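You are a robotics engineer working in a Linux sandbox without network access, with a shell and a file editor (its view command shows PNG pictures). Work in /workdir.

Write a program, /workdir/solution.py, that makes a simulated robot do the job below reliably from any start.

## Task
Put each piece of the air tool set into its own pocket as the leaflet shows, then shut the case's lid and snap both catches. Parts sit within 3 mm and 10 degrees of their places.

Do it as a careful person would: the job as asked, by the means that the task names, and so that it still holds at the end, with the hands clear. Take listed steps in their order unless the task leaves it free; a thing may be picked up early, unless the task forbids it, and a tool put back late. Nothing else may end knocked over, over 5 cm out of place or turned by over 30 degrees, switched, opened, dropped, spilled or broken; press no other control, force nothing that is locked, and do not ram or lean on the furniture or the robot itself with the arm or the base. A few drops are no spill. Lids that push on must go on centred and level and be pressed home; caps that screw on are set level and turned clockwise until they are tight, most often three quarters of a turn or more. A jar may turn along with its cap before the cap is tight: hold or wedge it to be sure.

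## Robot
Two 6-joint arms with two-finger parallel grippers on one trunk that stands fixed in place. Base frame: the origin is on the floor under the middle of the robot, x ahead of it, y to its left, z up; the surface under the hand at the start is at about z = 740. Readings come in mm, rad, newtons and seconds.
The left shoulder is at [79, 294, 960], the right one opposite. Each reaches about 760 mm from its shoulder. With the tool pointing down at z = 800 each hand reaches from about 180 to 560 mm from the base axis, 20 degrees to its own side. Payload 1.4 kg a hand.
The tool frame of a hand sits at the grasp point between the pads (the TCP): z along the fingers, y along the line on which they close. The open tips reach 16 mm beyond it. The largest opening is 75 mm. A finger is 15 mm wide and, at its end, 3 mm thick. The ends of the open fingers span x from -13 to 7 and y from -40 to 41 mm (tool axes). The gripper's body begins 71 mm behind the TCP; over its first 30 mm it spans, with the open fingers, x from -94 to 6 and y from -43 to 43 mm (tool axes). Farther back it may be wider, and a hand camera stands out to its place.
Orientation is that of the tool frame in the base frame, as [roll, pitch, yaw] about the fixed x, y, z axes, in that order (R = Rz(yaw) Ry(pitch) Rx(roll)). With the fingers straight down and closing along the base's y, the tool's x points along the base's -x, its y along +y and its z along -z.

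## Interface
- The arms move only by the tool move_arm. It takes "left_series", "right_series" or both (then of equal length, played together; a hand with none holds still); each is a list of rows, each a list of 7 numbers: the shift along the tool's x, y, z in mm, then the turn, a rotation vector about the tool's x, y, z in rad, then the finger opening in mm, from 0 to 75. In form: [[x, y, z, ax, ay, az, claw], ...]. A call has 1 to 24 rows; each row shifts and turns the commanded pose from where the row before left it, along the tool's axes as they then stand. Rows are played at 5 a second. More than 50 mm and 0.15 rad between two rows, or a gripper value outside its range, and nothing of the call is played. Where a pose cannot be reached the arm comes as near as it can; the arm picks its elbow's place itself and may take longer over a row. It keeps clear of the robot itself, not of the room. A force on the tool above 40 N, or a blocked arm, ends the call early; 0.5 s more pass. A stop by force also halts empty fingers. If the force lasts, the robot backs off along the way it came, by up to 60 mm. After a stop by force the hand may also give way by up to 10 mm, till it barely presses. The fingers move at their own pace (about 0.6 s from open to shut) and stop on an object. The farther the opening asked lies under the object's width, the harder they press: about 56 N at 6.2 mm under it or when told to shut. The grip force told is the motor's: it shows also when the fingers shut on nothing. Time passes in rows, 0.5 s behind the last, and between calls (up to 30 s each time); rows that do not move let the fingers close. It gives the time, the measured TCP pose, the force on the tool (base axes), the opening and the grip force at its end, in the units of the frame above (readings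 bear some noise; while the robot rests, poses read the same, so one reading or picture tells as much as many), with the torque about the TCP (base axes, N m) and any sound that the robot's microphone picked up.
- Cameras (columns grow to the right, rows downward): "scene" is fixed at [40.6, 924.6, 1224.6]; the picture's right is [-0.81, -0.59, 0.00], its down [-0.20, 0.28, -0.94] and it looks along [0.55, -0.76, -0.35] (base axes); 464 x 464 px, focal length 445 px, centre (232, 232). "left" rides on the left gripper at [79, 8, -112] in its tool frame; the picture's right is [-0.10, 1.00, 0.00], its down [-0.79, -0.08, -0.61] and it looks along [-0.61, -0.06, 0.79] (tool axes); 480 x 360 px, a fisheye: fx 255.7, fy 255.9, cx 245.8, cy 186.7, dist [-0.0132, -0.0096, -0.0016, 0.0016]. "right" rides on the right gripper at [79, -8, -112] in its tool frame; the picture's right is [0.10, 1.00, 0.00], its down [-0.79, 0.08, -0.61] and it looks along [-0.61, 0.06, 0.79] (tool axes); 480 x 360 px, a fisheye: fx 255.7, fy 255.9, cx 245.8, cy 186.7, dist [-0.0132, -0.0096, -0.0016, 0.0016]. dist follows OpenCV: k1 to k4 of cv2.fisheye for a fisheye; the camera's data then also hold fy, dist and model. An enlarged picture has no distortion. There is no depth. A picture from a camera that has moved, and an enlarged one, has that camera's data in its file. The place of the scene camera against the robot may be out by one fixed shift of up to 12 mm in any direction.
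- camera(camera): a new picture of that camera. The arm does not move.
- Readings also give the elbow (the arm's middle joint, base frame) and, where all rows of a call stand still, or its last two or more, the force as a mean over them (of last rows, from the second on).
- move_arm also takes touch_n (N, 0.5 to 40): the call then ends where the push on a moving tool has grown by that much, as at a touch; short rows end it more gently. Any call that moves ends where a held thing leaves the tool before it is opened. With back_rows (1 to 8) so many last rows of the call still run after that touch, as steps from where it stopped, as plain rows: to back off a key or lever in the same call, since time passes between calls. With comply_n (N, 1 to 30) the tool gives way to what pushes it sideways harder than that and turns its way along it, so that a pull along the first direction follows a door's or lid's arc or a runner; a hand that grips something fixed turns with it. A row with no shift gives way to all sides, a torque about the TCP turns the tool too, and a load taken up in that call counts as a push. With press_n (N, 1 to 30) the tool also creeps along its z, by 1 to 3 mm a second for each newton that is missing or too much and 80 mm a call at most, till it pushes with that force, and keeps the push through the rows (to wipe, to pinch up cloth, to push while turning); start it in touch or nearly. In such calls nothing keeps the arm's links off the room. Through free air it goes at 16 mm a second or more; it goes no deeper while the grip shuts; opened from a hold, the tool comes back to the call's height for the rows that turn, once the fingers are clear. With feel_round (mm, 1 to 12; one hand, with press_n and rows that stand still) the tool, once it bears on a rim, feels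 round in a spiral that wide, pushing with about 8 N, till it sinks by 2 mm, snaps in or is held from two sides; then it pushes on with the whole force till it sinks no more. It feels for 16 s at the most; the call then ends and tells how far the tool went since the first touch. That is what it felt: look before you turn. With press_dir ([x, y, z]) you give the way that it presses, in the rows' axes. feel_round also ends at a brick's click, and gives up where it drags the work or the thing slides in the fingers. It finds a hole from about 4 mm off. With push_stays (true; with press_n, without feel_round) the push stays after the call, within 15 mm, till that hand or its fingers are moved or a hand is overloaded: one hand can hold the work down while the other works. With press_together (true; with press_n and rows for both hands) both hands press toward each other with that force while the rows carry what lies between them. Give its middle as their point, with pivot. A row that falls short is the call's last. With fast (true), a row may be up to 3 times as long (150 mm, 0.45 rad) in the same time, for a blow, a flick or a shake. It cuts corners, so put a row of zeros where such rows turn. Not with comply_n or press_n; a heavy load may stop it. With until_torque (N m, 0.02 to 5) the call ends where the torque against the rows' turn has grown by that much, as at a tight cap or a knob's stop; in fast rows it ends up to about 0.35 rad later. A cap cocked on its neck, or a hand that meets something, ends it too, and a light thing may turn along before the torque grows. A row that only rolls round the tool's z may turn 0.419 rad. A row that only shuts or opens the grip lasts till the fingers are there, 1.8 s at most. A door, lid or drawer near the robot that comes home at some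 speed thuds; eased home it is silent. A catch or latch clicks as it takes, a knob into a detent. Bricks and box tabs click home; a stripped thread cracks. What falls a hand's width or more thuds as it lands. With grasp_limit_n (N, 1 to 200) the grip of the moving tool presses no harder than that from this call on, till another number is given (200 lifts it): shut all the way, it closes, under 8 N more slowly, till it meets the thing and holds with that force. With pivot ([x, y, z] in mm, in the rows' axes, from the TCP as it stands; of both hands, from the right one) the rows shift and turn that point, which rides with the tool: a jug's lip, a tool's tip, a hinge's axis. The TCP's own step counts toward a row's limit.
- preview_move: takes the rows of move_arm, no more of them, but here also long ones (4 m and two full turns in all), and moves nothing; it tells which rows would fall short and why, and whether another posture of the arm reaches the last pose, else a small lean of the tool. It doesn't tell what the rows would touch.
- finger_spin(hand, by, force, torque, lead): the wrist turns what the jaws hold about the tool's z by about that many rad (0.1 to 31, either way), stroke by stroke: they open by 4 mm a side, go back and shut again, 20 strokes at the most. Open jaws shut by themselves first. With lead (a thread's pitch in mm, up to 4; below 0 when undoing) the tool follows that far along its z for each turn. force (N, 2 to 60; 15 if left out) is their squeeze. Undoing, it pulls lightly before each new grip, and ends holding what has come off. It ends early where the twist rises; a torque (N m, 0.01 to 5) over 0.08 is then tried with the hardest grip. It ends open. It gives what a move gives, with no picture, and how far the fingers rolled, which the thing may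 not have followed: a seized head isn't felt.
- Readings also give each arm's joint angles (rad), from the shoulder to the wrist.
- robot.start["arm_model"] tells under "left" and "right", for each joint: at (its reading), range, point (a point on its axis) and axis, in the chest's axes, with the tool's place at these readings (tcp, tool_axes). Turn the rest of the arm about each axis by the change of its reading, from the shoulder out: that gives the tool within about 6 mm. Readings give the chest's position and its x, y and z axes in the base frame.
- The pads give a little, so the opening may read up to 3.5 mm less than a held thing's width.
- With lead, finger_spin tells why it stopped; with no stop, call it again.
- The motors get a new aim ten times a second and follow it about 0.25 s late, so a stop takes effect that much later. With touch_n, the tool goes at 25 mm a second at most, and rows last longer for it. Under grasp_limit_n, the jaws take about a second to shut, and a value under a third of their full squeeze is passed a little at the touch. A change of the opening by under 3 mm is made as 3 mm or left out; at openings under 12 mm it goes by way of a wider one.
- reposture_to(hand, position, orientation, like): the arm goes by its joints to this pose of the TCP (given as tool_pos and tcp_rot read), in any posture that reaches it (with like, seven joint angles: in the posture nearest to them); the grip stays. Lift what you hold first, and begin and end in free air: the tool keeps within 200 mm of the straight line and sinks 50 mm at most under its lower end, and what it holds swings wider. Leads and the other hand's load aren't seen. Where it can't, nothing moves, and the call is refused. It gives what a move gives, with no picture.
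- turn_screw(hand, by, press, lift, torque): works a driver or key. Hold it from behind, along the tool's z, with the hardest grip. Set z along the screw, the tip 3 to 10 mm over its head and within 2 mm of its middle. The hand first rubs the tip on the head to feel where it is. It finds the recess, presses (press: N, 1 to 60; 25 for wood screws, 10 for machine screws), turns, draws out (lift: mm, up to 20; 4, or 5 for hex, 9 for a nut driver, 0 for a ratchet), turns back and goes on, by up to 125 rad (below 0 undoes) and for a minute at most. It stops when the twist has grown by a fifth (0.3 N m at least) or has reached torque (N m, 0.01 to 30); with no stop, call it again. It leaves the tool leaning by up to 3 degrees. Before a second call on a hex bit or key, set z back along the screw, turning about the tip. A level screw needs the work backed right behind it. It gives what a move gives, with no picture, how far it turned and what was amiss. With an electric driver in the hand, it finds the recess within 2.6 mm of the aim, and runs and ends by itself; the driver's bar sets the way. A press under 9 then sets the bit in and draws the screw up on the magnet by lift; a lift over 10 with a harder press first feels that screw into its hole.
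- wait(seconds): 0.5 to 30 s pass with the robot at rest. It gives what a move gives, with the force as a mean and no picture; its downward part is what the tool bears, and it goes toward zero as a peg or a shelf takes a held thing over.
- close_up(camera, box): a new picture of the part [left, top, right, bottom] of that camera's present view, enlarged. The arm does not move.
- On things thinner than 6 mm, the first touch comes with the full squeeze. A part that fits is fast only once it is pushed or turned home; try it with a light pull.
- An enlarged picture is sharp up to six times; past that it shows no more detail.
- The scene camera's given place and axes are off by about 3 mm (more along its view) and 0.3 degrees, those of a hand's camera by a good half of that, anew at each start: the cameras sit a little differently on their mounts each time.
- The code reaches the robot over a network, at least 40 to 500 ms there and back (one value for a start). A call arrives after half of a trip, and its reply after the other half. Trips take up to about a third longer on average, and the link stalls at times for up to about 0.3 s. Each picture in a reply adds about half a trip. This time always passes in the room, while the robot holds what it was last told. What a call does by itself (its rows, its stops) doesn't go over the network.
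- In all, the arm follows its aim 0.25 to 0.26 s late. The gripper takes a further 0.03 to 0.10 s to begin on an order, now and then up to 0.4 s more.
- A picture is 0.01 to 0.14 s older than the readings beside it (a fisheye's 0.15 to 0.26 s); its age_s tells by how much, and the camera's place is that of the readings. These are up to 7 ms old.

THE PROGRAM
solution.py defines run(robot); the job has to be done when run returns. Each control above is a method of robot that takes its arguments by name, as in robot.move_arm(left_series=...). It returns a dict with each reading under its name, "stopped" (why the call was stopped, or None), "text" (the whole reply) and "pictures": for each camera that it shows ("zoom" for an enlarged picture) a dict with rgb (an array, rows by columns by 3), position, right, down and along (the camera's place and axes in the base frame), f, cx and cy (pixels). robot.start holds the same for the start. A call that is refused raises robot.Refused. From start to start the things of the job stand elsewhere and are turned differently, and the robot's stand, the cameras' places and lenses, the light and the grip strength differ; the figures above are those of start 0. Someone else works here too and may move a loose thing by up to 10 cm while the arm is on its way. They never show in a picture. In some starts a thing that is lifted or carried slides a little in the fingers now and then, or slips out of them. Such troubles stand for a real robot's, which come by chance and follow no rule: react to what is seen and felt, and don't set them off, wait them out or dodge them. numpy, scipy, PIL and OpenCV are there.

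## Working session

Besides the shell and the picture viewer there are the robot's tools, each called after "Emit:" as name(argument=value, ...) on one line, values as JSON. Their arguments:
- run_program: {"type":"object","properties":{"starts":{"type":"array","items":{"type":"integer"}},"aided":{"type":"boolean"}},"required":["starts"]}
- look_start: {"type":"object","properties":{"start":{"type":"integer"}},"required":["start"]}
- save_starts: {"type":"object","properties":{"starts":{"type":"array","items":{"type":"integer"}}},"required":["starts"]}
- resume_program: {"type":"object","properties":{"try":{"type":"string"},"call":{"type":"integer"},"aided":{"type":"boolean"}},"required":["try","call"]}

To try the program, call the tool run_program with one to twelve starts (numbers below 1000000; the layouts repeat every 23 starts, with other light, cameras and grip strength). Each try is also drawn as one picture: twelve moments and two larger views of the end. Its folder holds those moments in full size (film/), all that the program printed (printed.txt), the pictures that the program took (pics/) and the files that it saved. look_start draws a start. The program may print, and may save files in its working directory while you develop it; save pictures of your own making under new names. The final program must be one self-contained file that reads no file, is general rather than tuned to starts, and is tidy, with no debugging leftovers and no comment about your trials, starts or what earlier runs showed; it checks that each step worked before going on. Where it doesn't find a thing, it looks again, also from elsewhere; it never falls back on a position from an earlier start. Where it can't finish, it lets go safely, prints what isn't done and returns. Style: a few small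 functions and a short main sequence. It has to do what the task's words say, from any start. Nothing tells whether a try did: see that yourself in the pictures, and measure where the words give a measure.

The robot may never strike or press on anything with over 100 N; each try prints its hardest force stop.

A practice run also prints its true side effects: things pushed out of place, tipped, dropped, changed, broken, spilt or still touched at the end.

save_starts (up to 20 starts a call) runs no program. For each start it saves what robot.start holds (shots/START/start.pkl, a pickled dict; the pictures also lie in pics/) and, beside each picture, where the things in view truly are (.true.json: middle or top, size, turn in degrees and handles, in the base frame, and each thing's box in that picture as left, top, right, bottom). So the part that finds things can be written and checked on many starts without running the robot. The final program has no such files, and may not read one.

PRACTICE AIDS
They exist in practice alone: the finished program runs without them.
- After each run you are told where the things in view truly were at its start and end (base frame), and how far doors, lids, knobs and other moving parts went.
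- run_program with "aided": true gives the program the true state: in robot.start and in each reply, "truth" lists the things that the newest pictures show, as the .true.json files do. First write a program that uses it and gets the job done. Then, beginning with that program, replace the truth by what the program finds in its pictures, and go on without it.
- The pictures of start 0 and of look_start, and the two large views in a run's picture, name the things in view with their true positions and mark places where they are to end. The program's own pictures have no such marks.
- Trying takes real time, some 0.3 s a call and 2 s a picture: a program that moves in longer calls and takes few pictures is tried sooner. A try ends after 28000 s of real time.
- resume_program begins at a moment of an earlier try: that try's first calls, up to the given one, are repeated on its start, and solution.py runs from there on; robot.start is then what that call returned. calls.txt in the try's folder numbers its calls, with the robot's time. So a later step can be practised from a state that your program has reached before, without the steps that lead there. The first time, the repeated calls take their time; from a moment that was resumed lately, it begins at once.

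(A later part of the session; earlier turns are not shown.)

Emit:
run_program(starts=[1024,1025,1026,1027,1028,1029,1030,1031,1032,1033,1034,1035])

```text
start 1024: the program ran to its end; ended at 1265 s after 568 calls; force stops 0; side effects: none; picture: runs/070_start1024/film.png
truly, at the start (base frame, mm): blow gun middle [511.0, 217.0, 751.0], turned -151.0 degrees; dial gauge middle [742.0, -122.0, 752.0], turned 82.0 degrees; thread tape roll middle [342.0, -504.0, 749.0], turned 157.0 degrees; tire chuck middle [385.0, 225.0, 749.0], turned -103.0 degrees; quick coupler middle [422.0, -435.0, 762.0], turned -84.0 degrees; hex reducer middle [497.0, -315.0, 755.0], turned -156.0 degrees; quick coupler middle [507.0, -263.0, 762.0], turned -171.0 degrees; hex reducer middle [384.0, -294.0, 755.0], turned 48.0 degrees; steel nipple middle [307.0, -352.0, 760.0], turned -119.0 degrees; steel nipple middle [651.0, -386.0, 760.0], turned 53.0 degrees; steel nipple middle [625.0, -280.0, 760.0], turned 140.0 degrees; tee connector middle [480.0, 339.0, 748.0], turned 11.0 degrees; elbow connector middle [626.0, 128.0, 748.0], turned 31.0 degrees; straight connector middle [681.0, 43.0, 748.0], turned -22.0 degrees; left case catch middle [346.0, 35.0, 757.0], turned to 60.0 degrees (shut 0.0, open 60.0); air tool case middle [451.0, -50.0, 752.0], turned -90.0 degrees
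truly, at the end (base frame, mm): blow gun middle [482.0, 14.0, 766.0], turned -89.0 degrees; dial gauge middle [487.0, -87.0, 766.0], turned -90.0 degrees; thread tape roll middle [498.0, -151.0, 767.0], turned -64.0 degrees; tire chuck middle [388.0, 24.0, 768.0], turned -90.0 degrees; quick coupler middle [438.0, -161.0, 770.0], turned -64.0 degrees; hex reducer middle [438.0, -122.0, 772.0], turned -150.0 degrees; quick coupler middle [391.0, -161.0, 770.0], turned -171.0 degrees; hex reducer middle [392.0, -122.0, 772.0], turned 30.0 degrees; steel nipple middle [408.0, -52.0, 774.0], turned -30.0 degrees; steel nipple middle [388.0, -82.0, 774.0], turned 91.0 degrees; steel nipple middle [426.0, -83.0, 774.0], turned -150.0 degrees; tee connector middle [471.0, -9.0, 767.0], turned -90.0 degrees; elbow connector middle [426.0, -14.0, 767.0], turned -91.0 degrees; straight connector middle [421.0, 47.0, 767.0], turned -90.0 degrees
truly, parts that move: left case catch turns from 0 (shut) to 60 (open) degrees: 60 at the start, -0 to 60 on the way, -0 at the end; right case catch turns from 0 (shut) to 60 (open) degrees: 60 at the start, -0 to 60 on the way, -0 at the end; clear case lid turns from 0 (shut) to 108 (open) degrees: 108 at the start, -0 to 108 on the way, -0 at the end
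The case is packed, shut and snapped.

start 1025: the program ran to its end; ended at 906 s after 462 calls; force stops 0; side effects: none; picture: runs/070_start1025/film.png
truly, at the start (base frame, mm): blow gun middle [700.0, 273.0, 751.0], turned 144.0 degrees; dial gauge middle [469.0, -226.0, 752.0], turned -9.0 degrees; thread tape roll middle [623.0, -481.0, 749.0], turned 123.0 degrees; tire chuck middle [441.0, 254.0, 749.0], turned -129.0 degrees; quick coupler middle [448.0, -357.0, 762.0], turned -140.0 degrees; hex reducer middle [612.0, -201.0, 755.0], turned -118.0 degrees; quick coupler middle [553.0, -248.0, 762.0], turned 87.0 degrees; hex reducer middle [433.0, -460.0, 755.0], turned -176.0 degrees; steel nipple middle [578.0, -356.0, 760.0], turned -57.0 degrees; steel nipple middle [718.0, -228.0, 760.0], turned -136.0 degrees; steel nipple middle [701.0, -375.0, 760.0], turned -174.0 degrees; tee connector middle [574.0, 215.0, 748.0], turned 45.0 degrees; elbow connector middle [531.0, 306.0, 748.0], turned -85.0 degrees; straight connector middle [476.0, 365.0, 748.0], turned 33.0 degrees; right case catch middle [446.0, -85.0, 757.0], turned to 60.0 degrees (shut 0.0, open 60.0)
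truly, at the end (base frame, mm): blow gun middle [584.0, 64.0, 766.0], turned -90.0 degrees; dial gauge middle [590.0, -39.0, 766.0], turned -90.0 degrees; thread tape roll middle [600.0, -102.0, 767.0], turned 163.0 degrees; tire chuck middle [492.0, 72.0, 768.0], turned -90.0 degrees; quick coupler middle [542.0, -113.0, 770.0], turned -80.0 degrees; hex reducer middle [495.0, -72.0, 772.0], turned -150.0 degrees; quick coupler middle [495.0, -113.0, 770.0], turned 103.0 degrees; hex reducer middle [543.0, -73.0, 772.0], turned -151.0 degrees; steel nipple middle [491.0, -34.0, 774.0], turned 31.0 degrees; steel nipple middle [510.0, -3.0, 774.0], turned -90.0 degrees; steel nipple middle [529.0, -34.0, 774.0], turned -150.0 degrees; tee connector middle [574.0, 41.0, 767.0], turned -90.0 degrees; elbow connector middle [530.0, 36.0, 767.0], turned -90.0 degrees; straight connector middle [525.0, 98.0, 768.0], turned 90.0 degrees
truly, parts that move: right case catch turns from 0 (shut) to 60 (open) degrees: 60 at the start, 0.1 to 60 on the way, 0.1 at the end; left case catch turns from 0 (shut) to 60 (open) degrees: 60 at the start, 0.1 to 60 on the way, 0.1 at the end; clear case lid turns from 0 (shut) to 108 (open) degrees: 108 at the start, -0 to 108 on the way, -0 at the end
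The case is packed, shut and snapped.

start 1026: the program ran to its end; ended at 1361 s after 561 calls; force stops 0; side effects: none; picture: runs/070_start1026/film.png
truly, at the start (base frame, mm): blow gun middle [579.0, 314.0, 751.0], turned 63.0 degrees; dial gauge middle [639.0, -84.0, 752.0], turned -153.0 degrees; thread tape roll middle [412.0, -430.0, 749.0], turned -147.0 degrees; tire chuck middle [310.0, 354.0, 749.0], turned -95.0 degrees; quick coupler middle [477.0, -158.0, 762.0], turned -91.0 degrees; hex reducer middle [295.0, 128.0, 755.0], turned -114.0 degrees; quick coupler middle [649.0, -208.0, 762.0], turned -14.0 degrees; hex reducer middle [539.0, -292.0, 755.0], turned 32.0 degrees; steel nipple middle [787.0, -264.0, 760.0], turned 129.0 degrees; steel nipple middle [505.0, -355.0, 760.0], turned 37.0 degrees; steel nipple middle [338.0, -183.0, 760.0], turned 103.0 degrees; tee connector middle [434.0, 422.0, 748.0], turned 59.0 degrees; elbow connector middle [530.0, 457.0, 748.0], turned -12.0 degrees; straight connector middle [428.0, 256.0, 748.0], turned -38.0 degrees; left case catch middle [346.0, 135.0, 757.0], turned to 60.0 degrees (shut 0.0, open 60.0); air tool case middle [452.0, 50.0, 752.0], turned -90.0 degrees
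truly, at the end (base frame, mm): blow gun middle [484.0, 113.0, 766.0], turned -90.0 degrees; dial gauge middle [490.0, 11.0, 766.0], turned -92.0 degrees; thread tape roll middle [501.0, -51.0, 767.0], turned -126.0 degrees; tire chuck middle [392.0, 123.0, 768.0], turned -90.0 degrees; quick coupler middle [396.0, -63.0, 770.0], turned -71.0 degrees; hex reducer middle [443.0, -22.0, 772.0], turned 150.0 degrees; quick coupler middle [443.0, -63.0, 770.0], turned 7.0 degrees; hex reducer middle [396.0, -23.0, 772.0], turned 90.0 degrees; steel nipple middle [411.0, 47.0, 774.0], turned -90.0 degrees; steel nipple middle [392.0, 16.0, 774.0], turned 90.0 degrees; steel nipple middle [430.0, 16.0, 774.0], turned 151.0 degrees; tee connector middle [474.0, 91.0, 767.0], turned -90.0 degrees; elbow connector middle [429.0, 86.0, 767.0], turned -90.0 degrees; straight connector middle [425.0, 148.0, 768.0], turned -90.0 degrees
truly, parts that move: left case catch turns from 0 (shut) to 60 (open) degrees: 60 at the start, -0 to 60 on the way, -0 at the end; right case catch turns from 0 (shut) to 60 (open) degrees: 60 at the start, -0 to 60 on the way, -0 at the end; clear case lid turns from 0 (shut) to 108 (open) degrees: 108 at the start, -0 to 108 on the way, -0 at the end
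Setback: the hex reducer slipped out of the jaws.
The case is packed, shut and snapped.

start 1027: the program ran to its end; ended at 885 s after 463 calls; force stops 0; side effects: none; picture: runs/070_start1027/film.png
truly, at the start (base frame, mm): blow gun middle [503.0, 297.0, 751.0], turned 2.0 degrees; dial gauge middle [608.0, -124.0, 752.0], turned 177.0 degrees; thread tape roll middle [552.0, -255.0, 749.0], turned -174.0 degrees; tire chuck middle [363.0, 357.0, 749.0], turned -89.0 degrees; quick coupler middle [693.0, -180.0, 762.0], turned 2.0 degrees; hex reducer middle [428.0, -174.0, 755.0], turned -49.0 degrees; quick coupler middle [322.0, -196.0, 762.0], turned -160.0 degrees; hex reducer middle [375.0, -156.0, 755.0], turned -108.0 degrees; steel nipple middle [453.0, -305.0, 760.0], turned 83.0 degrees; steel nipple middle [362.0, -244.0, 760.0], turned -22.0 degrees; steel nipple middle [508.0, -357.0, 760.0], turned -74.0 degrees; tee connector middle [580.0, 384.0, 748.0], turned -62.0 degrees; elbow connector middle [293.0, 181.0, 748.0], turned -115.0 degrees; straight connector middle [462.0, 380.0, 748.0], turned 155.0 degrees; left case catch middle [346.0, 135.0, 757.0], turned to 60.0 degrees (shut 0.0, open 60.0); air tool case middle [452.0, 50.0, 752.0], turned -90.0 degrees
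truly, at the end (base frame, mm): blow gun middle [484.0, 114.0, 766.0], turned -90.0 degrees; dial gauge middle [491.0, 11.0, 766.0], turned -91.0 degrees; thread tape roll middle [501.0, -52.0, 767.0], turned -174.0 degrees; tire chuck middle [391.0, 123.0, 768.0], turned -90.0 degrees; quick coupler middle [444.0, -61.0, 770.0], turned 22.0 degrees; hex reducer middle [396.0, -22.0, 772.0], turned -30.0 degrees; quick coupler middle [396.0, -61.0, 770.0], turned -180.0 degrees; hex reducer middle [443.0, -22.0, 772.0], turned 150.0 degrees; steel nipple middle [392.0, 16.0, 774.0], turned 151.0 degrees; steel nipple middle [429.0, 17.0, 774.0], turned 31.0 degrees; steel nipple middle [410.0, 48.0, 774.0], turned -29.0 degrees; tee connector middle [473.0, 91.0, 767.0], turned -90.0 degrees; elbow connector middle [431.0, 88.0, 767.0], turned -90.0 degrees; straight connector middle [424.0, 149.0, 768.0], turned 90.0 degrees
truly, parts that move: left case catch turns from 0 (shut) to 60 (open) degrees: 60 at the start, -0 to 60 on the way, -0 at the end; right case catch turns from 0 (shut) to 60 (open) degrees: 60 at the start, -0 to 60 on the way, -0 at the end; clear case lid turns from 0 (shut) to 108 (open) degrees: 108 at the start, -0 to 108 on the way, -0 at the end
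The case is packed, shut and snapped.

start 1028: the program ran to its end; ended at 1679 s after 673 calls; force stops 0; side effects: none; picture: runs/070_start1028/film.png
truly, at the start (base frame, mm): blow gun middle [447.0, 197.0, 751.0], turned -3.0 degrees; dial gauge middle [460.0, -558.0, 752.0], turned 124.0 degrees; thread tape roll middle [312.0, -264.0, 749.0], turned -40.0 degrees; tire chuck middle [310.0, 255.0, 749.0], turned -83.0 degrees; quick coupler middle [368.0, -403.0, 762.0], turned 86.0 degrees; hex reducer middle [405.0, -248.0, 755.0], turned -69.0 degrees; quick coupler middle [254.0, -507.0, 762.0], turned 24.0 degrees; hex reducer middle [471.0, -296.0, 755.0], turned 158.0 degrees; steel nipple middle [260.0, -189.0, 760.0], turned 35.0 degrees; steel nipple middle [243.0, -343.0, 760.0], turned 51.0 degrees; steel nipple middle [460.0, -468.0, 760.0], turned -52.0 degrees; tee connector middle [634.0, 265.0, 748.0], turned 165.0 degrees; elbow connector middle [550.0, -98.0, 748.0], turned -101.0 degrees; straight connector middle [262.0, 161.0, 748.0], turned 177.0 degrees; left case catch middle [296.0, 35.0, 757.0], turned to 60.0 degrees (shut 0.0, open 60.0); right case catch middle [296.0, -135.0, 757.0], turned to 60.0 degrees (shut 0.0, open 60.0)
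truly, at the end (base frame, mm): blow gun middle [433.0, 14.0, 766.0], turned -90.0 degrees; dial gauge middle [440.0, -88.0, 766.0], turned -90.0 degrees; thread tape roll middle [450.0, -151.0, 767.0], turned 61.0 degrees; tire chuck middle [341.0, 23.0, 768.0], turned -90.0 degrees; quick coupler middle [346.0, -162.0, 770.0], turned 126.0 degrees; hex reducer middle [392.0, -122.0, 772.0], turned -91.0 degrees; quick coupler middle [392.0, -161.0, 770.0], turned 84.0 degrees; hex reducer middle [345.0, -121.0, 772.0], turned 150.0 degrees; steel nipple middle [379.0, -84.0, 774.0], turned 91.0 degrees; steel nipple middle [359.0, -52.0, 774.0], turned 150.0 degrees; steel nipple middle [341.0, -83.0, 774.0], turned 27.0 degrees; tee connector middle [422.0, -8.0, 767.0], turned -90.0 degrees; elbow connector middle [377.0, -14.0, 767.0], turned -92.0 degrees; straight connector middle [374.0, 48.0, 768.0], turned 91.0 degrees
truly, parts that move: left case catch turns from 0 (shut) to 60 (open) degrees: 60 at the start, -0 to 60 on the way, -0 at the end; right case catch turns from 0 (shut) to 60 (open) degrees: 60 at the start, -0 to 60 on the way, -0 at the end; clear case lid turns from 0 (shut) to 108 (open) degrees: 108 at the start, -0 to 108 on the way, -0 at the end
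The case is packed, shut and snapped.

start 1029: the program ran to its end; ended at 1299 s after 636 calls; force stops 0; side effects: none; picture: runs/070_start1029/film.png
truly, at the start (base frame, mm): blow gun middle [532.0, 231.0, 751.0], turned 96.0 degrees; dial gauge middle [513.0, -433.0, 752.0], turned 55.0 degrees; thread tape roll middle [601.0, -117.0, 749.0], turned 53.0 degrees; tire chuck middle [392.0, 330.0, 749.0], turned -72.0 degrees; quick coupler middle [518.0, -281.0, 762.0], turned -110.0 degrees; hex reducer middle [251.0, -60.0, 755.0], turned 128.0 degrees; quick coupler middle [336.0, -229.0, 762.0], turned 162.0 degrees; hex reducer middle [276.0, -434.0, 755.0], turned -116.0 degrees; steel nipple middle [324.0, -298.0, 760.0], turned -51.0 degrees; steel nipple middle [299.0, -186.0, 760.0], turned -70.0 degrees; steel nipple middle [405.0, -393.0, 760.0], turned -165.0 degrees; tee connector middle [277.0, 378.0, 748.0], turned -81.0 degrees; elbow connector middle [334.0, 199.0, 748.0], turned 26.0 degrees; straight connector middle [260.0, 56.0, 748.0], turned 18.0 degrees; right case catch middle [296.0, -85.0, 757.0], turned to 60.0 degrees (shut 0.0, open 60.0); air tool case middle [402.0, 0.0, 752.0], turned -90.0 degrees
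truly, at the end (base frame, mm): blow gun middle [435.0, 63.0, 766.0], turned -90.0 degrees; dial gauge middle [440.0, -38.0, 766.0], turned -90.0 degrees; thread tape roll middle [449.0, -102.0, 767.0], turned 133.0 degrees; tire chuck middle [341.0, 73.0, 768.0], turned -90.0 degrees; quick coupler middle [392.0, -113.0, 770.0], turned -90.0 degrees; hex reducer middle [393.0, -72.0, 772.0], turned -150.0 degrees; quick coupler middle [345.0, -113.0, 770.0], turned -138.0 degrees; hex reducer middle [346.0, -72.0, 772.0], turned -90.0 degrees; steel nipple middle [361.0, -3.0, 774.0], turned 30.0 degrees; steel nipple middle [380.0, -34.0, 774.0], turned -30.0 degrees; steel nipple middle [341.0, -33.0, 774.0], turned -86.0 degrees; tee connector middle [423.0, 42.0, 767.0], turned -90.0 degrees; elbow connector middle [379.0, 37.0, 767.0], turned -90.0 degrees; straight connector middle [375.0, 98.0, 768.0], turned 90.0 degrees
truly, parts that move: right case catch turns from 0 (shut) to 60 (open) degrees: 60 at the start, -0 to 60 on the way, -0 at the end; left case catch turns from 0 (shut) to 60 (open) degrees: 60 at the start, -0 to 60 on the way, -0 at the end; clear case lid turns from 0 (shut) to 108 (open) degrees: 108 at the start, -0 to 108 on the way, -0 at the end
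Setback: the blow gun slipped out of the jaws.
Setback: the dial gauge does not go into its pocket.
Setback: the fingers missed the hex reducer.
The case is packed, shut and snapped.

start 1030: the program ran to its end; ended at 1052 s after 506 calls; force stops 0; side effects: none; picture: runs/070_start1030/film.png
truly, at the start (base frame, mm): blow gun middle [640.0, 198.0, 751.0], turned 160.0 degrees; dial gauge middle [477.0, -320.0, 752.0], turned 169.0 degrees; thread tape roll middle [699.0, -529.0, 749.0], turned -137.0 degrees; tire chuck middle [433.0, 249.0, 749.0], turned -115.0 degrees; quick coupler middle [569.0, -427.0, 762.0], turned -65.0 degrees; hex reducer middle [350.0, -141.0, 755.0], turned 107.0 degrees; quick coupler middle [441.0, -439.0, 762.0], turned -74.0 degrees; hex reducer middle [692.0, -203.0, 755.0], turned 75.0 degrees; steel nipple middle [413.0, -250.0, 760.0], turned 54.0 degrees; steel nipple middle [363.0, -379.0, 760.0], turned 43.0 degrees; steel nipple middle [666.0, -341.0, 760.0], turned 174.0 degrees; tee connector middle [487.0, 140.0, 748.0], turned -8.0 degrees; elbow connector middle [394.0, 336.0, 748.0], turned -91.0 degrees; straight connector middle [414.0, 156.0, 748.0], turned 141.0 degrees; left case catch middle [396.0, 35.0, 757.0], turned to 60.0 degrees (shut 0.0, open 60.0); air tool case middle [501.0, -50.0, 752.0], turned -90.0 degrees
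truly, at the end (base frame, mm): blow gun middle [533.0, 14.0, 766.0], turned -91.0 degrees; dial gauge middle [538.0, -88.0, 766.0], turned -92.0 degrees; thread tape roll middle [548.0, -152.0, 767.0], turned -97.0 degrees; tire chuck middle [443.0, 24.0, 768.0], turned -90.0 degrees; quick coupler middle [490.0, -161.0, 770.0], turned -20.0 degrees; hex reducer middle [491.0, -121.0, 772.0], turned 89.0 degrees; quick coupler middle [444.0, -161.0, 770.0], turned -35.0 degrees; hex reducer middle [444.0, -122.0, 772.0], turned 30.0 degrees; steel nipple middle [478.0, -82.0, 774.0], turned 29.0 degrees; steel nipple middle [440.0, -83.0, 774.0], turned 90.0 degrees; steel nipple middle [459.0, -52.0, 774.0], turned 90.0 degrees; tee connector middle [521.0, -9.0, 767.0], turned -90.0 degrees; elbow connector middle [478.0, -12.0, 767.0], turned -90.0 degrees; straight connector middle [473.0, 48.0, 768.0], turned 89.0 degrees
truly, parts that move: left case catch turns from 0 (shut) to 60 (open) degrees: 60 at the start, 0.1 to 60 on the way, 0.1 at the end; right case catch turns from 0 (shut) to 60 (open) degrees: 60 at the start, -0 to 60 on the way, -0 at the end; clear case lid turns from 0 (shut) to 108 (open) degrees: 108 at the start, -0 to 108 on the way, -0 at the end
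The case is packed, shut and snapped.

start 1031: the program ran to its end; ended at 1343 s after 601 calls; force stops 0; side effects: none; picture: runs/070_start1031/film.png
truly, at the start (base frame, mm): blow gun middle [671.0, 312.0, 751.0], turned -102.0 degrees; dial gauge middle [727.0, -107.0, 752.0], turned -19.0 degrees; thread tape roll middle [599.0, -257.0, 749.0], turned 152.0 degrees; tire chuck middle [465.0, 335.0, 749.0], turned -99.0 degrees; quick coupler middle [428.0, -299.0, 762.0], turned 84.0 degrees; hex reducer middle [421.0, 12.0, 755.0], turned -112.0 degrees; quick coupler middle [492.0, -426.0, 762.0], turned 145.0 degrees; hex reducer middle [482.0, -290.0, 755.0], turned -138.0 degrees; steel nipple middle [419.0, -175.0, 760.0], turned -147.0 degrees; steel nipple middle [676.0, -189.0, 760.0], turned 16.0 degrees; steel nipple middle [580.0, -365.0, 760.0], turned -3.0 degrees; tee connector middle [442.0, 203.0, 748.0], turned -112.0 degrees; elbow connector middle [526.0, 299.0, 748.0], turned -150.0 degrees; straight connector middle [567.0, 374.0, 748.0], turned 86.0 degrees; left case catch middle [446.0, 85.0, 757.0], turned to 60.0 degrees (shut 0.0, open 60.0); right case catch middle [446.0, -85.0, 757.0], turned to 60.0 degrees (shut 0.0, open 60.0)
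truly, at the end (base frame, mm): blow gun middle [580.0, 69.0, 766.0], turned -89.0 degrees; dial gauge middle [587.0, -34.0, 766.0], turned -89.0 degrees; thread tape roll middle [599.0, -97.0, 767.0], turned 175.0 degrees; tire chuck middle [487.0, 77.0, 768.0], turned -89.0 degrees; quick coupler middle [493.0, -109.0, 770.0], turned 105.0 degrees; hex reducer middle [493.0, -69.0, 772.0], turned -149.0 degrees; quick coupler middle [539.0, -108.0, 770.0], turned -171.0 degrees; hex reducer middle [541.0, -68.0, 772.0], turned -145.0 degrees; steel nipple middle [527.0, -29.0, 774.0], turned -148.0 degrees; steel nipple middle [508.0, 2.0, 774.0], turned 31.0 degrees; steel nipple middle [489.0, -30.0, 774.0], turned 32.0 degrees; tee connector middle [569.0, 45.0, 767.0], turned -89.0 degrees; elbow connector middle [525.0, 40.0, 767.0], turned -90.0 degrees; straight connector middle [520.0, 102.0, 768.0], turned 91.0 degrees
truly, parts that move: left case catch turns from 0 (shut) to 60 (open) degrees: 60 at the start, 0.1 to 60 on the way, 0.1 at the end; right case catch turns from 0 (shut) to 60 (open) degrees: 60 at the start, -0 to 60 on the way, -0 at the end; clear case lid turns from 0 (shut) to 108 (open) degrees: 108 at the start, -0 to 108 on the way, -0 at the end
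The case is packed, shut and snapped.

start 1032: the program ran to its end; ended at 976 s after 481 calls; force stops 0; side effects: none; picture: runs/070_start1032/film.png
truly, at the start (base frame, mm): blow gun middle [552.0, 285.0, 751.0], turned -11.0 degrees; dial gauge middle [325.0, -298.0, 752.0], turned -125.0 degrees; thread tape roll middle [510.0, -396.0, 749.0], turned 169.0 degrees; tire chuck middle [428.0, 178.0, 749.0], turned -99.0 degrees; quick coupler middle [649.0, -18.0, 762.0], turned 134.0 degrees; hex reducer middle [565.0, -533.0, 755.0], turned -175.0 degrees; quick coupler middle [475.0, -256.0, 762.0], turned -120.0 degrees; hex reducer middle [582.0, -391.0, 755.0], turned -119.0 degrees; steel nipple middle [417.0, -397.0, 760.0], turned -140.0 degrees; steel nipple middle [404.0, -261.0, 760.0], turned 125.0 degrees; steel nipple middle [407.0, -339.0, 760.0], turned 167.0 degrees; tee connector middle [379.0, 298.0, 748.0], turned 24.0 degrees; elbow connector middle [573.0, 147.0, 748.0], turned 176.0 degrees; straight connector middle [333.0, 134.0, 748.0], turned -20.0 degrees; left case catch middle [346.0, 35.0, 757.0], turned to 60.0 degrees (shut 0.0, open 60.0); air tool case middle [451.0, -50.0, 752.0], turned -90.0 degrees
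truly, at the end (base frame, mm): blow gun middle [484.0, 13.0, 766.0], turned -90.0 degrees; dial gauge middle [490.0, -89.0, 766.0], turned -90.0 degrees; thread tape roll middle [501.0, -153.0, 767.0], turned -170.0 degrees; tire chuck middle [391.0, 22.0, 768.0], turned -90.0 degrees; quick coupler middle [396.0, -161.0, 770.0], turned 131.0 degrees; hex reducer middle [443.0, -122.0, 772.0], turned -151.0 degrees; quick coupler middle [443.0, -163.0, 770.0], turned -139.0 degrees; hex reducer middle [395.0, -122.0, 772.0], turned -90.0 degrees; steel nipple middle [410.0, -52.0, 774.0], turned -150.0 degrees; steel nipple middle [429.0, -83.0, 774.0], turned 91.0 degrees; steel nipple middle [391.0, -83.0, 774.0], turned 150.0 degrees; tee connector middle [472.0, -9.0, 767.0], turned -90.0 degrees; elbow connector middle [430.0, -15.0, 767.0], turned -89.0 degrees; straight connector middle [425.0, 48.0, 768.0], turned -90.0 degrees
truly, parts that move: left case catch turns from 0 (shut) to 60 (open) degrees: 60 at the start, -0 to 60 on the way, -0 at the end; right case catch turns from 0 (shut) to 60 (open) degrees: 60 at the start, -0 to 60 on the way, -0 at the end; clear case lid turns from 0 (shut) to 108 (open) degrees: 108 at the start, -0 to 108 on the way, -0 at the end
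Setback: the quick coupler slipped out of the jaws.
The case is packed, shut and snapped.

start 1033: the program ran to its end; ended at 1293 s after 636 calls; force stops 0; side effects: none; picture: runs/070_start1033/film.png
truly, at the start (base frame, mm): blow gun middle [627.0, 319.0, 751.0], turned 39.0 degrees; dial gauge middle [564.0, -380.0, 752.0], turned 11.0 degrees; thread tape roll middle [502.0, -550.0, 749.0], turned -69.0 degrees; tire chuck middle [494.0, 192.0, 749.0], turned -128.0 degrees; quick coupler middle [760.0, -381.0, 762.0], turned 101.0 degrees; hex reducer middle [348.0, -230.0, 755.0], turned 43.0 degrees; quick coupler middle [373.0, -450.0, 762.0], turned 120.0 degrees; hex reducer middle [669.0, -199.0, 755.0], turned 35.0 degrees; steel nipple middle [399.0, -339.0, 760.0], turned -82.0 degrees; steel nipple middle [424.0, -414.0, 760.0], turned -174.0 degrees; steel nipple middle [693.0, -323.0, 760.0], turned -83.0 degrees; tee connector middle [405.0, 152.0, 748.0], turned 33.0 degrees; elbow connector middle [421.0, 289.0, 748.0], turned -1.0 degrees; straight connector middle [690.0, 82.0, 748.0], turned 96.0 degrees; left case catch middle [396.0, -15.0, 757.0], turned to 60.0 degrees (shut 0.0, open 60.0); right case catch middle [396.0, -185.0, 757.0], turned to 60.0 degrees (shut 0.0, open 60.0)
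truly, at the end (base frame, mm): blow gun middle [531.0, -35.0, 766.0], turned -89.0 degrees; dial gauge middle [539.0, -138.0, 766.0], turned -89.0 degrees; thread tape roll middle [550.0, -201.0, 767.0], turned -28.0 degrees; tire chuck middle [442.0, -30.0, 768.0], turned -90.0 degrees; quick coupler middle [445.0, -213.0, 770.0], turned 122.0 degrees; hex reducer middle [492.0, -173.0, 772.0], turned 30.0 degrees; quick coupler middle [492.0, -213.0, 770.0], turned 146.0 degrees; hex reducer middle [445.0, -174.0, 772.0], turned 30.0 degrees; steel nipple middle [459.0, -103.0, 774.0], turned -89.0 degrees; steel nipple middle [440.0, -134.0, 774.0], turned -150.0 degrees; steel nipple middle [478.0, -133.0, 774.0], turned -89.0 degrees; tee connector middle [521.0, -60.0, 767.0], turned -89.0 degrees; elbow connector middle [476.0, -65.0, 767.0], turned -89.0 degrees; straight connector middle [473.0, -3.0, 768.0], turned 91.0 degrees
truly, parts that move: left case catch turns from 0 (shut) to 60 (open) degrees: 60 at the start, -0 to 60 on the way, -0 at the end; right case catch turns from 0 (shut) to 60 (open) degrees: 60 at the start, -0 to 60 on the way, -0 at the end; clear case lid turns from 0 (shut) to 108 (open) degrees: 108 at the start, -0 to 108 on the way, -0 at the end
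Setback: the quick coupler slipped out of the jaws.
The case is packed, shut and snapped.

start 1034: the program ran to its end; ended at 1270 s after 561 calls; force stops 0; side effects: none; picture: runs/070_start1034/film.png
truly, at the start (base frame, mm): blow gun middle [663.0, 316.0, 751.0], turned 158.0 degrees; dial gauge middle [501.0, -312.0, 752.0], turned 102.0 degrees; thread tape roll middle [664.0, -25.0, 749.0], turned -159.0 degrees; tire chuck middle [523.0, 381.0, 749.0], turned -121.0 degrees; quick coupler middle [406.0, -106.0, 762.0], turned 148.0 degrees; hex reducer middle [332.0, -6.0, 755.0], turned -163.0 degrees; quick coupler middle [543.0, -226.0, 762.0], turned 49.0 degrees; hex reducer middle [368.0, -238.0, 755.0], turned -14.0 degrees; steel nipple middle [432.0, -227.0, 760.0], turned -26.0 degrees; steel nipple middle [598.0, -149.0, 760.0], turned 96.0 degrees; steel nipple middle [651.0, -228.0, 760.0], turned -100.0 degrees; tee connector middle [590.0, 603.0, 748.0], turned 69.0 degrees; elbow connector middle [448.0, 491.0, 748.0], turned 33.0 degrees; straight connector middle [622.0, 466.0, 748.0], turned 75.0 degrees; left case catch middle [396.0, 185.0, 757.0], turned to 60.0 degrees (shut 0.0, open 60.0); right case catch middle [396.0, 15.0, 757.0], turned to 60.0 degrees (shut 0.0, open 60.0)
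truly, at the end (base frame, mm): blow gun middle [528.0, 165.0, 766.0], turned -90.0 degrees; dial gauge middle [533.0, 63.0, 766.0], turned -92.0 degrees; thread tape roll middle [543.0, 0.0, 767.0], turned -140.0 degrees; tire chuck middle [438.0, 175.0, 768.0], turned -90.0 degrees; quick coupler middle [438.0, -10.0, 770.0], turned 150.0 degrees; hex reducer middle [439.0, 29.0, 772.0], turned -150.0 degrees; quick coupler middle [485.0, -10.0, 770.0], turned 89.0 degrees; hex reducer middle [486.0, 29.0, 772.0], turned 30.0 degrees; steel nipple middle [473.0, 68.0, 774.0], turned 31.0 degrees; steel nipple middle [454.0, 99.0, 774.0], turned 149.0 degrees; steel nipple middle [435.0, 68.0, 774.0], turned -30.0 degrees; tee connector middle [517.0, 143.0, 767.0], turned -90.0 degrees; elbow connector middle [473.0, 137.0, 767.0], turned -90.0 degrees; straight connector middle [468.0, 201.0, 768.0], turned 90.0 degrees; left case catch middle [403.0, 187.0, 764.0], turned to 0.1 degrees (shut 0.0, open 60.0)
truly, parts that move: left case catch turns from 0 (shut) to 60 (open) degrees: 60 at the start, 0.1 to 60 on the way, 0.1 at the end; right case catch turns from 0 (shut) to 60 (open) degrees: 60 at the start, -0 to 60 on the way, -0 at the end; clear case lid turns from 0 (shut) to 108 (open) degrees: 108 at the start, -0 to 108 on the way, -0 at the end
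The case is packed, shut and snapped.

start 1035: the program ran to its end; ended at 1029 s after 502 calls; force stops 0; side effects: none; picture: runs/070_start1035/film.png
truly, at the start (base frame, mm): blow gun middle [572.0, 222.0, 751.0], turned -126.0 degrees; dial gauge middle [402.0, -404.0, 752.0], turned -106.0 degrees; thread tape roll middle [334.0, -261.0, 749.0], turned 44.0 degrees; tire chuck middle [381.0, 187.0, 749.0], turned -83.0 degrees; quick coupler middle [438.0, -475.0, 762.0], turned -139.0 degrees; hex reducer middle [502.0, -338.0, 755.0], turned -112.0 degrees; quick coupler middle [422.0, -235.0, 762.0], turned 79.0 degrees; hex reducer middle [388.0, -562.0, 755.0], turned -29.0 degrees; steel nipple middle [533.0, -224.0, 760.0], turned 174.0 degrees; steel nipple middle [477.0, -286.0, 760.0], turned 15.0 degrees; steel nipple middle [352.0, -470.0, 760.0], turned -169.0 degrees; tee connector middle [309.0, 181.0, 748.0], turned -68.0 degrees; elbow connector middle [483.0, 343.0, 748.0], turned 121.0 degrees; straight connector middle [313.0, 79.0, 748.0], turned 123.0 degrees; left case catch middle [346.0, 35.0, 757.0], turned to 60.0 degrees (shut 0.0, open 60.0); air tool case middle [451.0, -50.0, 752.0], turned -90.0 degrees
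truly, at the end (base frame, mm): blow gun middle [484.0, 14.0, 766.0], turned -90.0 degrees; dial gauge middle [489.0, -89.0, 766.0], turned -90.0 degrees; thread tape roll middle [502.0, -152.0, 767.0], turned 145.0 degrees; tire chuck middle [393.0, 23.0, 768.0], turned -90.0 degrees; quick coupler middle [442.0, -162.0, 770.0], turned -99.0 degrees; hex reducer middle [395.0, -122.0, 772.0], turned -90.0 degrees; quick coupler middle [395.0, -162.0, 770.0], turned 59.0 degrees; hex reducer middle [442.0, -122.0, 772.0], turned -30.0 degrees; steel nipple middle [431.0, -82.0, 774.0], turned -149.0 degrees; steel nipple middle [392.0, -84.0, 774.0], turned 90.0 degrees; steel nipple middle [412.0, -53.0, 774.0], turned -32.0 degrees; tee connector middle [474.0, -10.0, 767.0], turned -90.0 degrees; elbow connector middle [428.0, -13.0, 767.0], turned -94.0 degrees; straight connector middle [426.0, 49.0, 768.0], turned 90.0 degrees
truly, parts that move: left case catch turns from 0 (shut) to 60 (open) degrees: 60 at the start, -0 to 60 on the way, -0 at the end; right case catch turns from 0 (shut) to 60 (open) degrees: 60 at the start, -0 to 60 on the way, -0 at the end; clear case lid turns from 0 (shut) to 108 (open) degrees: 108 at the start, -0 to 108 on the way, -0 at the end
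The case is packed, shut and snapped.
```

```bash
cd /workdir; cat dev/measure.py; ls runs/070_start1029; head -c 300 tmp/ends065.txt
cat > tmp/ends070.txt <<'E'
1024: blow gun middle [482.0, 14.0, 766.0], turned -89.0 degrees; dial gauge middle [487.0, -87.0, 766.0], turned -90.0 degrees; thread tape roll middle [498.0, -151.0, 767.0], turned -64.0 degrees; tire chuck middle [388.0, 24.0, 768.0], turned -90.0 degrees; quick coupler middle [438.0, -161.0, 770.0], turned -64.0 degrees; hex reducer middle [438.0, -122.0, 772.0], turned -150.0 degrees; quick coupler middle [391.0, -161.0, 770.0], turned -171.0 degrees; hex reducer middle [392.0, -122.0, 772.0], turned 30.0 degrees; steel nipple middle [408.0, -52.0, 774.0], turned -30.0 degrees; steel nipple middle [388.0, -82.0, 774.0], turned 91.0 degrees; steel nipple middle [426.0, -83.0, 774.0], turned -150.0 degrees; tee connector middle [471.0, -9.0, 767.0], turned -90.0 degrees; elbow connector middle [426.0, -14.0, 767.0], turned -91.0 degrees; straight connector middle [421.0, 47.0, 767.0], turned -90.0 degrees
1025: blow gun middle [584.0, 64.0, 766.0], turned -90.0 degrees; dial gauge middle [590.0, -39.0, 766.0], turned -90.0 degrees; thread tape roll middle [600.0, -102.0, 767.0], turned 163.0 degrees; tire chuck middle [492.0, 72.0, 768.0], turned -90.0 degrees; quick coupler middle [542.0, -113.0, 770.0], turned -80.0 degrees; hex reducer middle [495.0, -72.0, 772.0], turned -150.0 degrees; quick coupler middle [495.0, -113.0, 770.0], turned 103.0 degrees; hex reducer middle [543.0, -73.0, 772.0], turned -151.0 degrees; steel nipple middle [491.0, -34.0, 774.0], turned 31.0 degrees; steel nipple middle [510.0, -3.0, 774.0], turned -90.0 degrees; steel nipple middle [529.0, -34.0, 774.0], turned -150.0 degrees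; tee connector middle [574.0, 41.0, 767.0], turned -90.0 degrees; elbow connector middle [530.0, 36.0, 767.0], turned -90.0 degrees; straight connector middle [525.0, 98.0, 768.0], turned 90.0 degrees
1026: blow gun middle [484.0, 113.0, 766.0], turned -90.0 degrees; dial gauge middle [490.0, 11.0, 766.0], turned -92.0 degrees; thread tape roll middle [501.0, -51.0, 767.0], turned -126.0 degrees; tire chuck middle [392.0, 123.0, 768.0], turned -90.0 degrees; quick coupler middle [396.0, -63.0, 770.0], turned -71.0 degrees; hex reducer middle [443.0, -22.0, 772.0], turned 150.0 degrees; quick coupler middle [443.0, -63.0, 770.0], turned 7.0 degrees; hex reducer middle [396.0, -23.0, 772.0], turned 90.0 degrees; steel nipple middle [411.0, 47.0, 774.0], turned -90.0 degrees; steel nipple middle [392.0, 16.0, 774.0], turned 90.0 degrees; steel nipple middle [430.0, 16.0, 774.0], turned 151.0 degrees; tee connector middle [474.0, 91.0, 767.0], turned -90.0 degrees; elbow connector middle [429.0, 86.0, 767.0], turned -90.0 degrees; straight connector middle [425.0, 148.0, 768.0], turned -90.0 degrees
1027: blow gun middle [484.0, 114.0, 766.0], turned -90.0 degrees; dial gauge middle [491.0, 11.0, 766.0], turned -91.0 degrees; thread tape roll middle [501.0, -52.0, 767.0], turned -174.0 degrees; tire chuck middle [391.0, 123.0, 768.0], turned -90.0 degrees; quick coupler middle [444.0, -61.0, 770.0], turned 22.0 degrees; hex reducer middle [396.0, -22.0, 772.0], turned -30.0 degrees; quick coupler middle [396.0, -61.0, 770.0], turned -180.0 degrees; hex reducer middle [443.0, -22.0, 772.0], turned 150.0 degrees; steel nipple middle [392.0, 16.0, 774.0], turned 151.0 degrees; steel nipple middle [429.0, 17.0, 774.0], turned 31.0 degrees; steel nipple middle [410.0, 48.0, 774.0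], turned -29.0 degrees; tee connector middle [473.0, 91.0, 767.0], turned -90.0 degrees; elbow connector middle [431.0, 88.0, 767.0], turned -90.0 degrees; straight connector middle [424.0, 149.0, 768.0], turned 90.0 degrees
1028: blow gun middle [433.0, 14.0, 766.0], turned -90.0 degrees; dial gauge middle [440.0, -88.0, 766.0], turned -90.0 degrees; thread tape roll middle [450.0, -151.0, 767.0], turned 61.0 degrees; tire chuck middle [341.0, 23.0, 768.0], turned -90.0 degrees; quick coupler middle [346.0, -162.0, 770.0], turned 126.0 degrees; hex reducer middle [392.0, -122.0, 772.0], turned -91.0 degrees; quick coupler middle [392.0, -161.0, 770.0], turned 84.0 degrees; hex reducer middle [345.0, -121.0, 772.0], turned 150.0 degrees; steel nipple middle [379.0, -84.0, 774.0], turned 91.0 degrees; steel nipple middle [359.0, -52.0, 774.0], turned 150.0 degrees; steel nipple middle [341.0, -83.0, 774.0], turned 27.0 degrees; tee connector middle [422.0, -8.0, 767.0], turned -90.0 degrees; elbow connector middle [377.0, -14.0, 767.0], turned -92.0 degrees; straight connector middle [374.0, 48.0, 768.0], turned 91.0 degrees
1029: blow gun middle [435.0, 63.0, 766.0], turned -90.0 degrees; dial gauge middle [440.0, -38.0, 766.0], turned -90.0 degrees; thread tape roll middle [449.0, -102.0, 767.0], turned 133.0 degrees; tire chuck middle [341.0, 73.0, 768.0], turned -90.0 degrees; quick coupler middle [392.0, -113.0, 770.0], turned -90.0 degrees; hex reducer middle [393.0, -72.0, 772.0], turned -150.0 degrees; quick coupler middle [345.0, -113.0, 770.0], turned -138.0 degrees; hex reducer middle [346.0, -72.0, 772.0], turned -90.0 degrees; steel nipple middle [361.0, -3.0, 774.0], turned 30.0 degrees; steel nipple middle [380.0, -34.0, 774.0], turned -30.0 degrees; steel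 nipple middle [341.0, -33.0, 774.0], turned -86.0 degrees; tee connector middle [423.0, 42.0, 767.0], turned -90.0 degrees; elbow connector middle [379.0, 37.0, 767.0], turned -90.0 degrees; straight connector middle [375.0, 98.0, 768.0], turned 90.0 degrees
1030: blow gun middle [533.0, 14.0, 766.0], turned -91.0 degrees; dial gauge middle [538.0, -88.0, 766.0], turned -92.0 degrees; thread tape roll middle [548.0, -152.0, 767.0], turned -97.0 degrees; tire chuck middle [443.0, 24.0, 768.0], turned -90.0 degrees; quick coupler middle [490.0, -161.0, 770.0], turned -20.0 degrees; hex reducer middle [491.0, -121.0, 772.0], turned 89.0 degrees; quick coupler middle [444.0, -161.0, 770.0], turned -35.0 degrees; hex reducer middle [444.0, -122.0, 772.0], turned 30.0 degrees; steel nipple middle [478.0, -82.0, 774.0], turned 29.0 degrees; steel nipple middle [440.0, -83.0, 774.0], turned 90.0 degrees; steel nipple middle [459.0, -52.0, 774.0], turned 90.0 degrees; tee connector middle [521.0, -9.0, 767.0], turned -90.0 degrees; elbow connector middle [478.0, -12.0, 767.0], turned -90.0 degrees; straight connector middle [473.0, 48.0, 768.0], turned 89.0 degrees
1031: blow gun middle [580.0, 69.0, 766.0], turned -89.0 degrees; dial gauge middle [587.0, -34.0, 766.0], turned -89.0 degrees; thread tape roll middle [599.0, -97.0, 767.0], turned 175.0 degrees; tire chuck middle [487.0, 77.0, 768.0], turned -89.0 degrees; quick coupler middle [493.0, -109.0, 770.0], turned 105.0 degrees; hex reducer middle [493.0, -69.0, 772.0], turned -149.0 degrees; quick coupler middle [539.0, -108.0, 770.0], turned -171.0 degrees; hex reducer middle [541.0, -68.0, 772.0], turned -145.0 degrees; steel nipple middle [527.0, -29.0, 774.0], turned -148.0 degrees; steel nipple middle [508.0, 2.0, 774.0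], turned 31.0 degrees; steel nipple middle [489.0, -30.0, 774.0], turned 32.0 degrees; tee connector middle [569.0, 45.0, 767.0], turned -89.0 degrees; elbow connector middle [525.0, 40.0, 767.0], turned -90.0 degrees; straight connector middle [520.0, 102.0, 768.0], turned 91.0 degrees
1032: blow gun middle [484.0, 13.0, 766.0], turned -90.0 degrees; dial gauge middle [490.0, -89.0, 766.0], turned -90.0 degrees; thread tape roll middle [501.0, -153.0, 767.0], turned -170.0 degrees; tire chuck middle [391.0, 22.0, 768.0], turned -90.0 degrees; quick coupler middle [396.0, -161.0, 770.0], turned 131.0 degrees; hex reducer middle [443.0, -122.0, 772.0], turned -151.0 degrees; quick coupler middle [443.0, -163.0, 770.0], turned -139.0 degrees; hex reducer middle [395.0, -122.0, 772.0], turned -90.0 degrees; steel nipple middle [410.0, -52.0, 774.0], turned -150.0 degrees; steel nipple middle [429.0, -83.0, 774.0], turned 91.0 degrees; steel nipple middle [391.0, -83.0, 774.0], turned 150.0 degrees; tee connector middle [472.0, -9.0, 767.0], turned -90.0 degrees; elbow connector middle [430.0, -15.0, 767.0], turned -89.0 degrees; straight connector middle [425.0, 48.0, 768.0], turned -90.0 degrees
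1033: blow gun middle [531.0, -35.0, 766.0], turned -89.0 degrees; dial gauge middle [539.0, -138.0, 766.0], turned -89.0 degrees; thread tape roll middle [550.0, -201.0, 767.0], turned -28.0 degrees; tire chuck middle [442.0, -30.0, 768.0], turned -90.0 degrees; quick coupler middle [445.0, -213.0, 770.0], turned 122.0 degrees; hex reducer middle [492.0, -173.0, 772.0], turned 30.0 degrees; quick coupler middle [492.0, -213.0, 770.0], turned 146.0 degrees; hex reducer middle [445.0, -174.0, 772.0], turned 30.0 degrees; steel nipple middle [459.0, -103.0, 774.0], turned -89.0 degrees; steel nipple middle [440.0, -134.0, 774.0], turned -150.0 degrees; steel nipple middle [478.0, -133.0, 774.0], turned -89.0 degrees; tee connector middle [521.0, -60.0, 767.0], turned -89.0 degrees; elbow connector middle [476.0, -65.0, 767.0], turned -89.0 degrees; straight connector middle [473.0, -3.0, 768.0], turned 91.0 degrees
1034: blow gun middle [528.0, 165.0, 766.0], turned -90.0 degrees; dial gauge middle [533.0, 63.0, 766.0], turned -92.0 degrees; thread tape roll middle [543.0, 0.0, 767.0], turned -140.0 degrees; tire chuck middle [438.0, 175.0, 768.0], turned -90.0 degrees; quick coupler middle [438.0, -10.0, 770.0], turned 150.0 degrees; hex reducer middle [439.0, 29.0, 772.0], turned -150.0 degrees; quick coupler middle [485.0, -10.0, 770.0], turned 89.0 degrees; hex reducer middle [486.0, 29.0, 772.0], turned 30.0 degrees; steel nipple middle [473.0, 68.0, 774.0], turned 31.0 degrees; steel nipple middle [454.0, 99.0, 774.0], turned 149.0 degrees; steel nipple middle [435.0, 68.0, 774.0], turned -30.0 degrees; tee connector middle [517.0, 143.0, 767.0], turned -90.0 degrees; elbow connector middle [473.0, 137.0, 767.0], turned -90.0 degrees; straight connector middle [468.0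, 201.0, 768.0], turned 90.0 degrees
1035: blow gun middle [484.0, 14.0, 766.0], turned -90.0 degrees; dial gauge middle [489.0, -89.0, 766.0], turned -90.0 degrees; thread tape roll middle [502.0, -152.0, 767.0], turned 145.0 degrees; tire chuck middle [393.0, 23.0, 768.0], turned -90.0 degrees; quick coupler middle [442.0, -162.0, 770.0], turned -99.0 degrees; hex reducer middle [395.0, -122.0, 772.0], turned -90.0 degrees; quick coupler middle [395.0, -162.0, 770.0], turned 59.0 degrees; hex reducer middle [442.0, -122.0, 772.0], turned -30.0 degrees; steel nipple middle [431.0, -82.0, 774.0], turned -149.0 degrees; steel nipple middle [392.0, -84.0, 774.0], turned 90.0 degrees; steel nipple middle [412.0, -53.0, 774.0], turned -32.0 degrees; tee connector middle [474.0, -10.0, 767.0], turned -90.0 degrees; elbow connector middle [428.0, -13.0, 767.0], turned -94.0 degrees; straight connector middle [426.0, 49.0, 768.0], turned 90.0 degrees
E
echo; python3 dev/measure.py tmp/ends070.txt
```

```text
"""Rigid fit of the printed end positions to the seats: how far each part lies from its place."""
import re, sys, numpy as np
sys.path.insert(0, '/workdir/dev')
import main as M
K = {k.name: k for k in M.KINDS}
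for line in open(sys.argv[1]):
    start, rest = line.split(':', 1)
    rows = [(n.strip().replace('thread ', ''), np.array([float(a), float(b), float(c)]), float(t)) for n, a, b, c, t in
            re.findall(r'([a-z ]+) middle \[([-\d.]+), ([-\d.]+), ([-\d.]+)\], turned ([-\d.]+)', rest)]
    mid = {n: [M.apply(s, k.shape.middle) for s in k.seats] for n, k in K.items()}
    off = np.mean([p for _, p, _ in rows], 0) - np.mean([m for v in mid.values() for m in v], 0)
    P = np.array([p for _, p, _ in rows])
    Q = np.array([min(mid[n], key=lambda m: np.linalg.norm(m + off - p)) for n, p, _ in rows])
    assert len({tuple(q) for q in Q}) == 14
    a, b = Q[:, :2] - Q[:, :2].mean(0), P[:, :2] - P[:, :2].mean(0)
    th = np.arctan2((a[:, 0] * b[:, 1] - a[:, 1] * b[:, 0]).sum(), (a * b).sum())
    R = np.array([[np.cos(th), -np.sin(th)], [np.sin(th), np.cos(th)]])
    e = np.c_[b - a @ R.T, P[:, 2] - Q[:, 2] - np.median(P[:, 2] - Q[:, 2])]
    d = np.linalg.norm(e, axis=1)
    ang = [0 if not K[n].period else abs((t + 90 - np.degrees(th) + K[n].period / 2) % K[n].period - K[n].period / 2) for n, _, t in rows]
    o = np.argsort(-d)[:2]
    print(start, f'case yaw {np.degrees(th):.1f}', 'worst:', *(f'{rows[i][0]} {d[i]:.1f} {e[i].round(1)}' for i in o), f'max turn {max(ang):.1f}')
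calls.txt
film
film.png
pics
printed.txt
solution.py
1013: blow gun middle [526.0, 118.0, 766.0], turned -89.0 degrees; dial gauge middle [533.0, 16.0, 766.0], turned -90.0 degrees; thread tape roll middle [544.0, -47.0, 767.0], turned -138.0 degrees; tire chuck middle [437.0, 127.0, 768.0], turned -89.0 degrees; quick coupler middle [486.0, -59.0, 77
1024 case yaw -0.2 worst: tire chuck 2.1 [-1.6  0.9  1. ] tee connector 1.9 [ 1.9 -0.4  0. ] max turn 1.2
1025 case yaw -0.1 worst: blow gun 1.8 [-0.9  1.5  0. ] tee connector 1.7 [1.7 0.5 0. ] max turn 1.1
1026 case yaw 0.2 worst: tire chuck 1.6 [-0.7  1.   1. ] tee connector 1.6 [1.5 0.2 0. ] max turn 2.2
1027 case yaw 0.3 worst: elbow connector 2.9 [2.4 1.6 0. ] dial gauge 2.0 [ 1.1 -1.6 -0.5] max turn 1.3
1028 case yaw 0.3 worst: steel nipple 1.4 [ 0.  -1.3 -0.5] dial gauge 1.4 [ 1.1 -0.6 -0.5] max turn 3.3
1029 case yaw -0.0 worst: tire chuck 2.1 [-1.7  0.6  1. ] tee connector 1.3 [0.7 1.1 0. ] max turn 4.0
1030 case yaw -0.3 worst: tire chuck 1.8 [1.3 0.7 1. ] elbow connector 1.4 [0.7 1.3 0. ] max turn 1.7
1031 case yaw 0.8 worst: tire chuck 2.0 [-1.3  1.   1. ] quick coupler 1.7 [-1.6 -0.  -0.5] max turn 4.2
1032 case yaw 0.1 worst: tire chuck 1.8 [-1.5 -0.2  1. ] elbow connector 1.8 [ 1.6 -0.8  0. ] max turn 1.1
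1033 case yaw 0.7 worst: blow gun 2.6 [-1.6  2.1  0. ] tire chuck 2.4 [ 1.7 -1.3  1. ] max turn 0.7
1034 case yaw -0.3 worst: straight connector 1.8 [-0.8  1.3  1. ] tire chuck 1.8 [1.3 0.6 1. ] max turn 1.7
1035 case yaw -0.2 worst: tape roll 1.9 [1.9 0.1 0. ] blow gun 1.7 [-1.4  1.1  0. ] max turn 3.8
```

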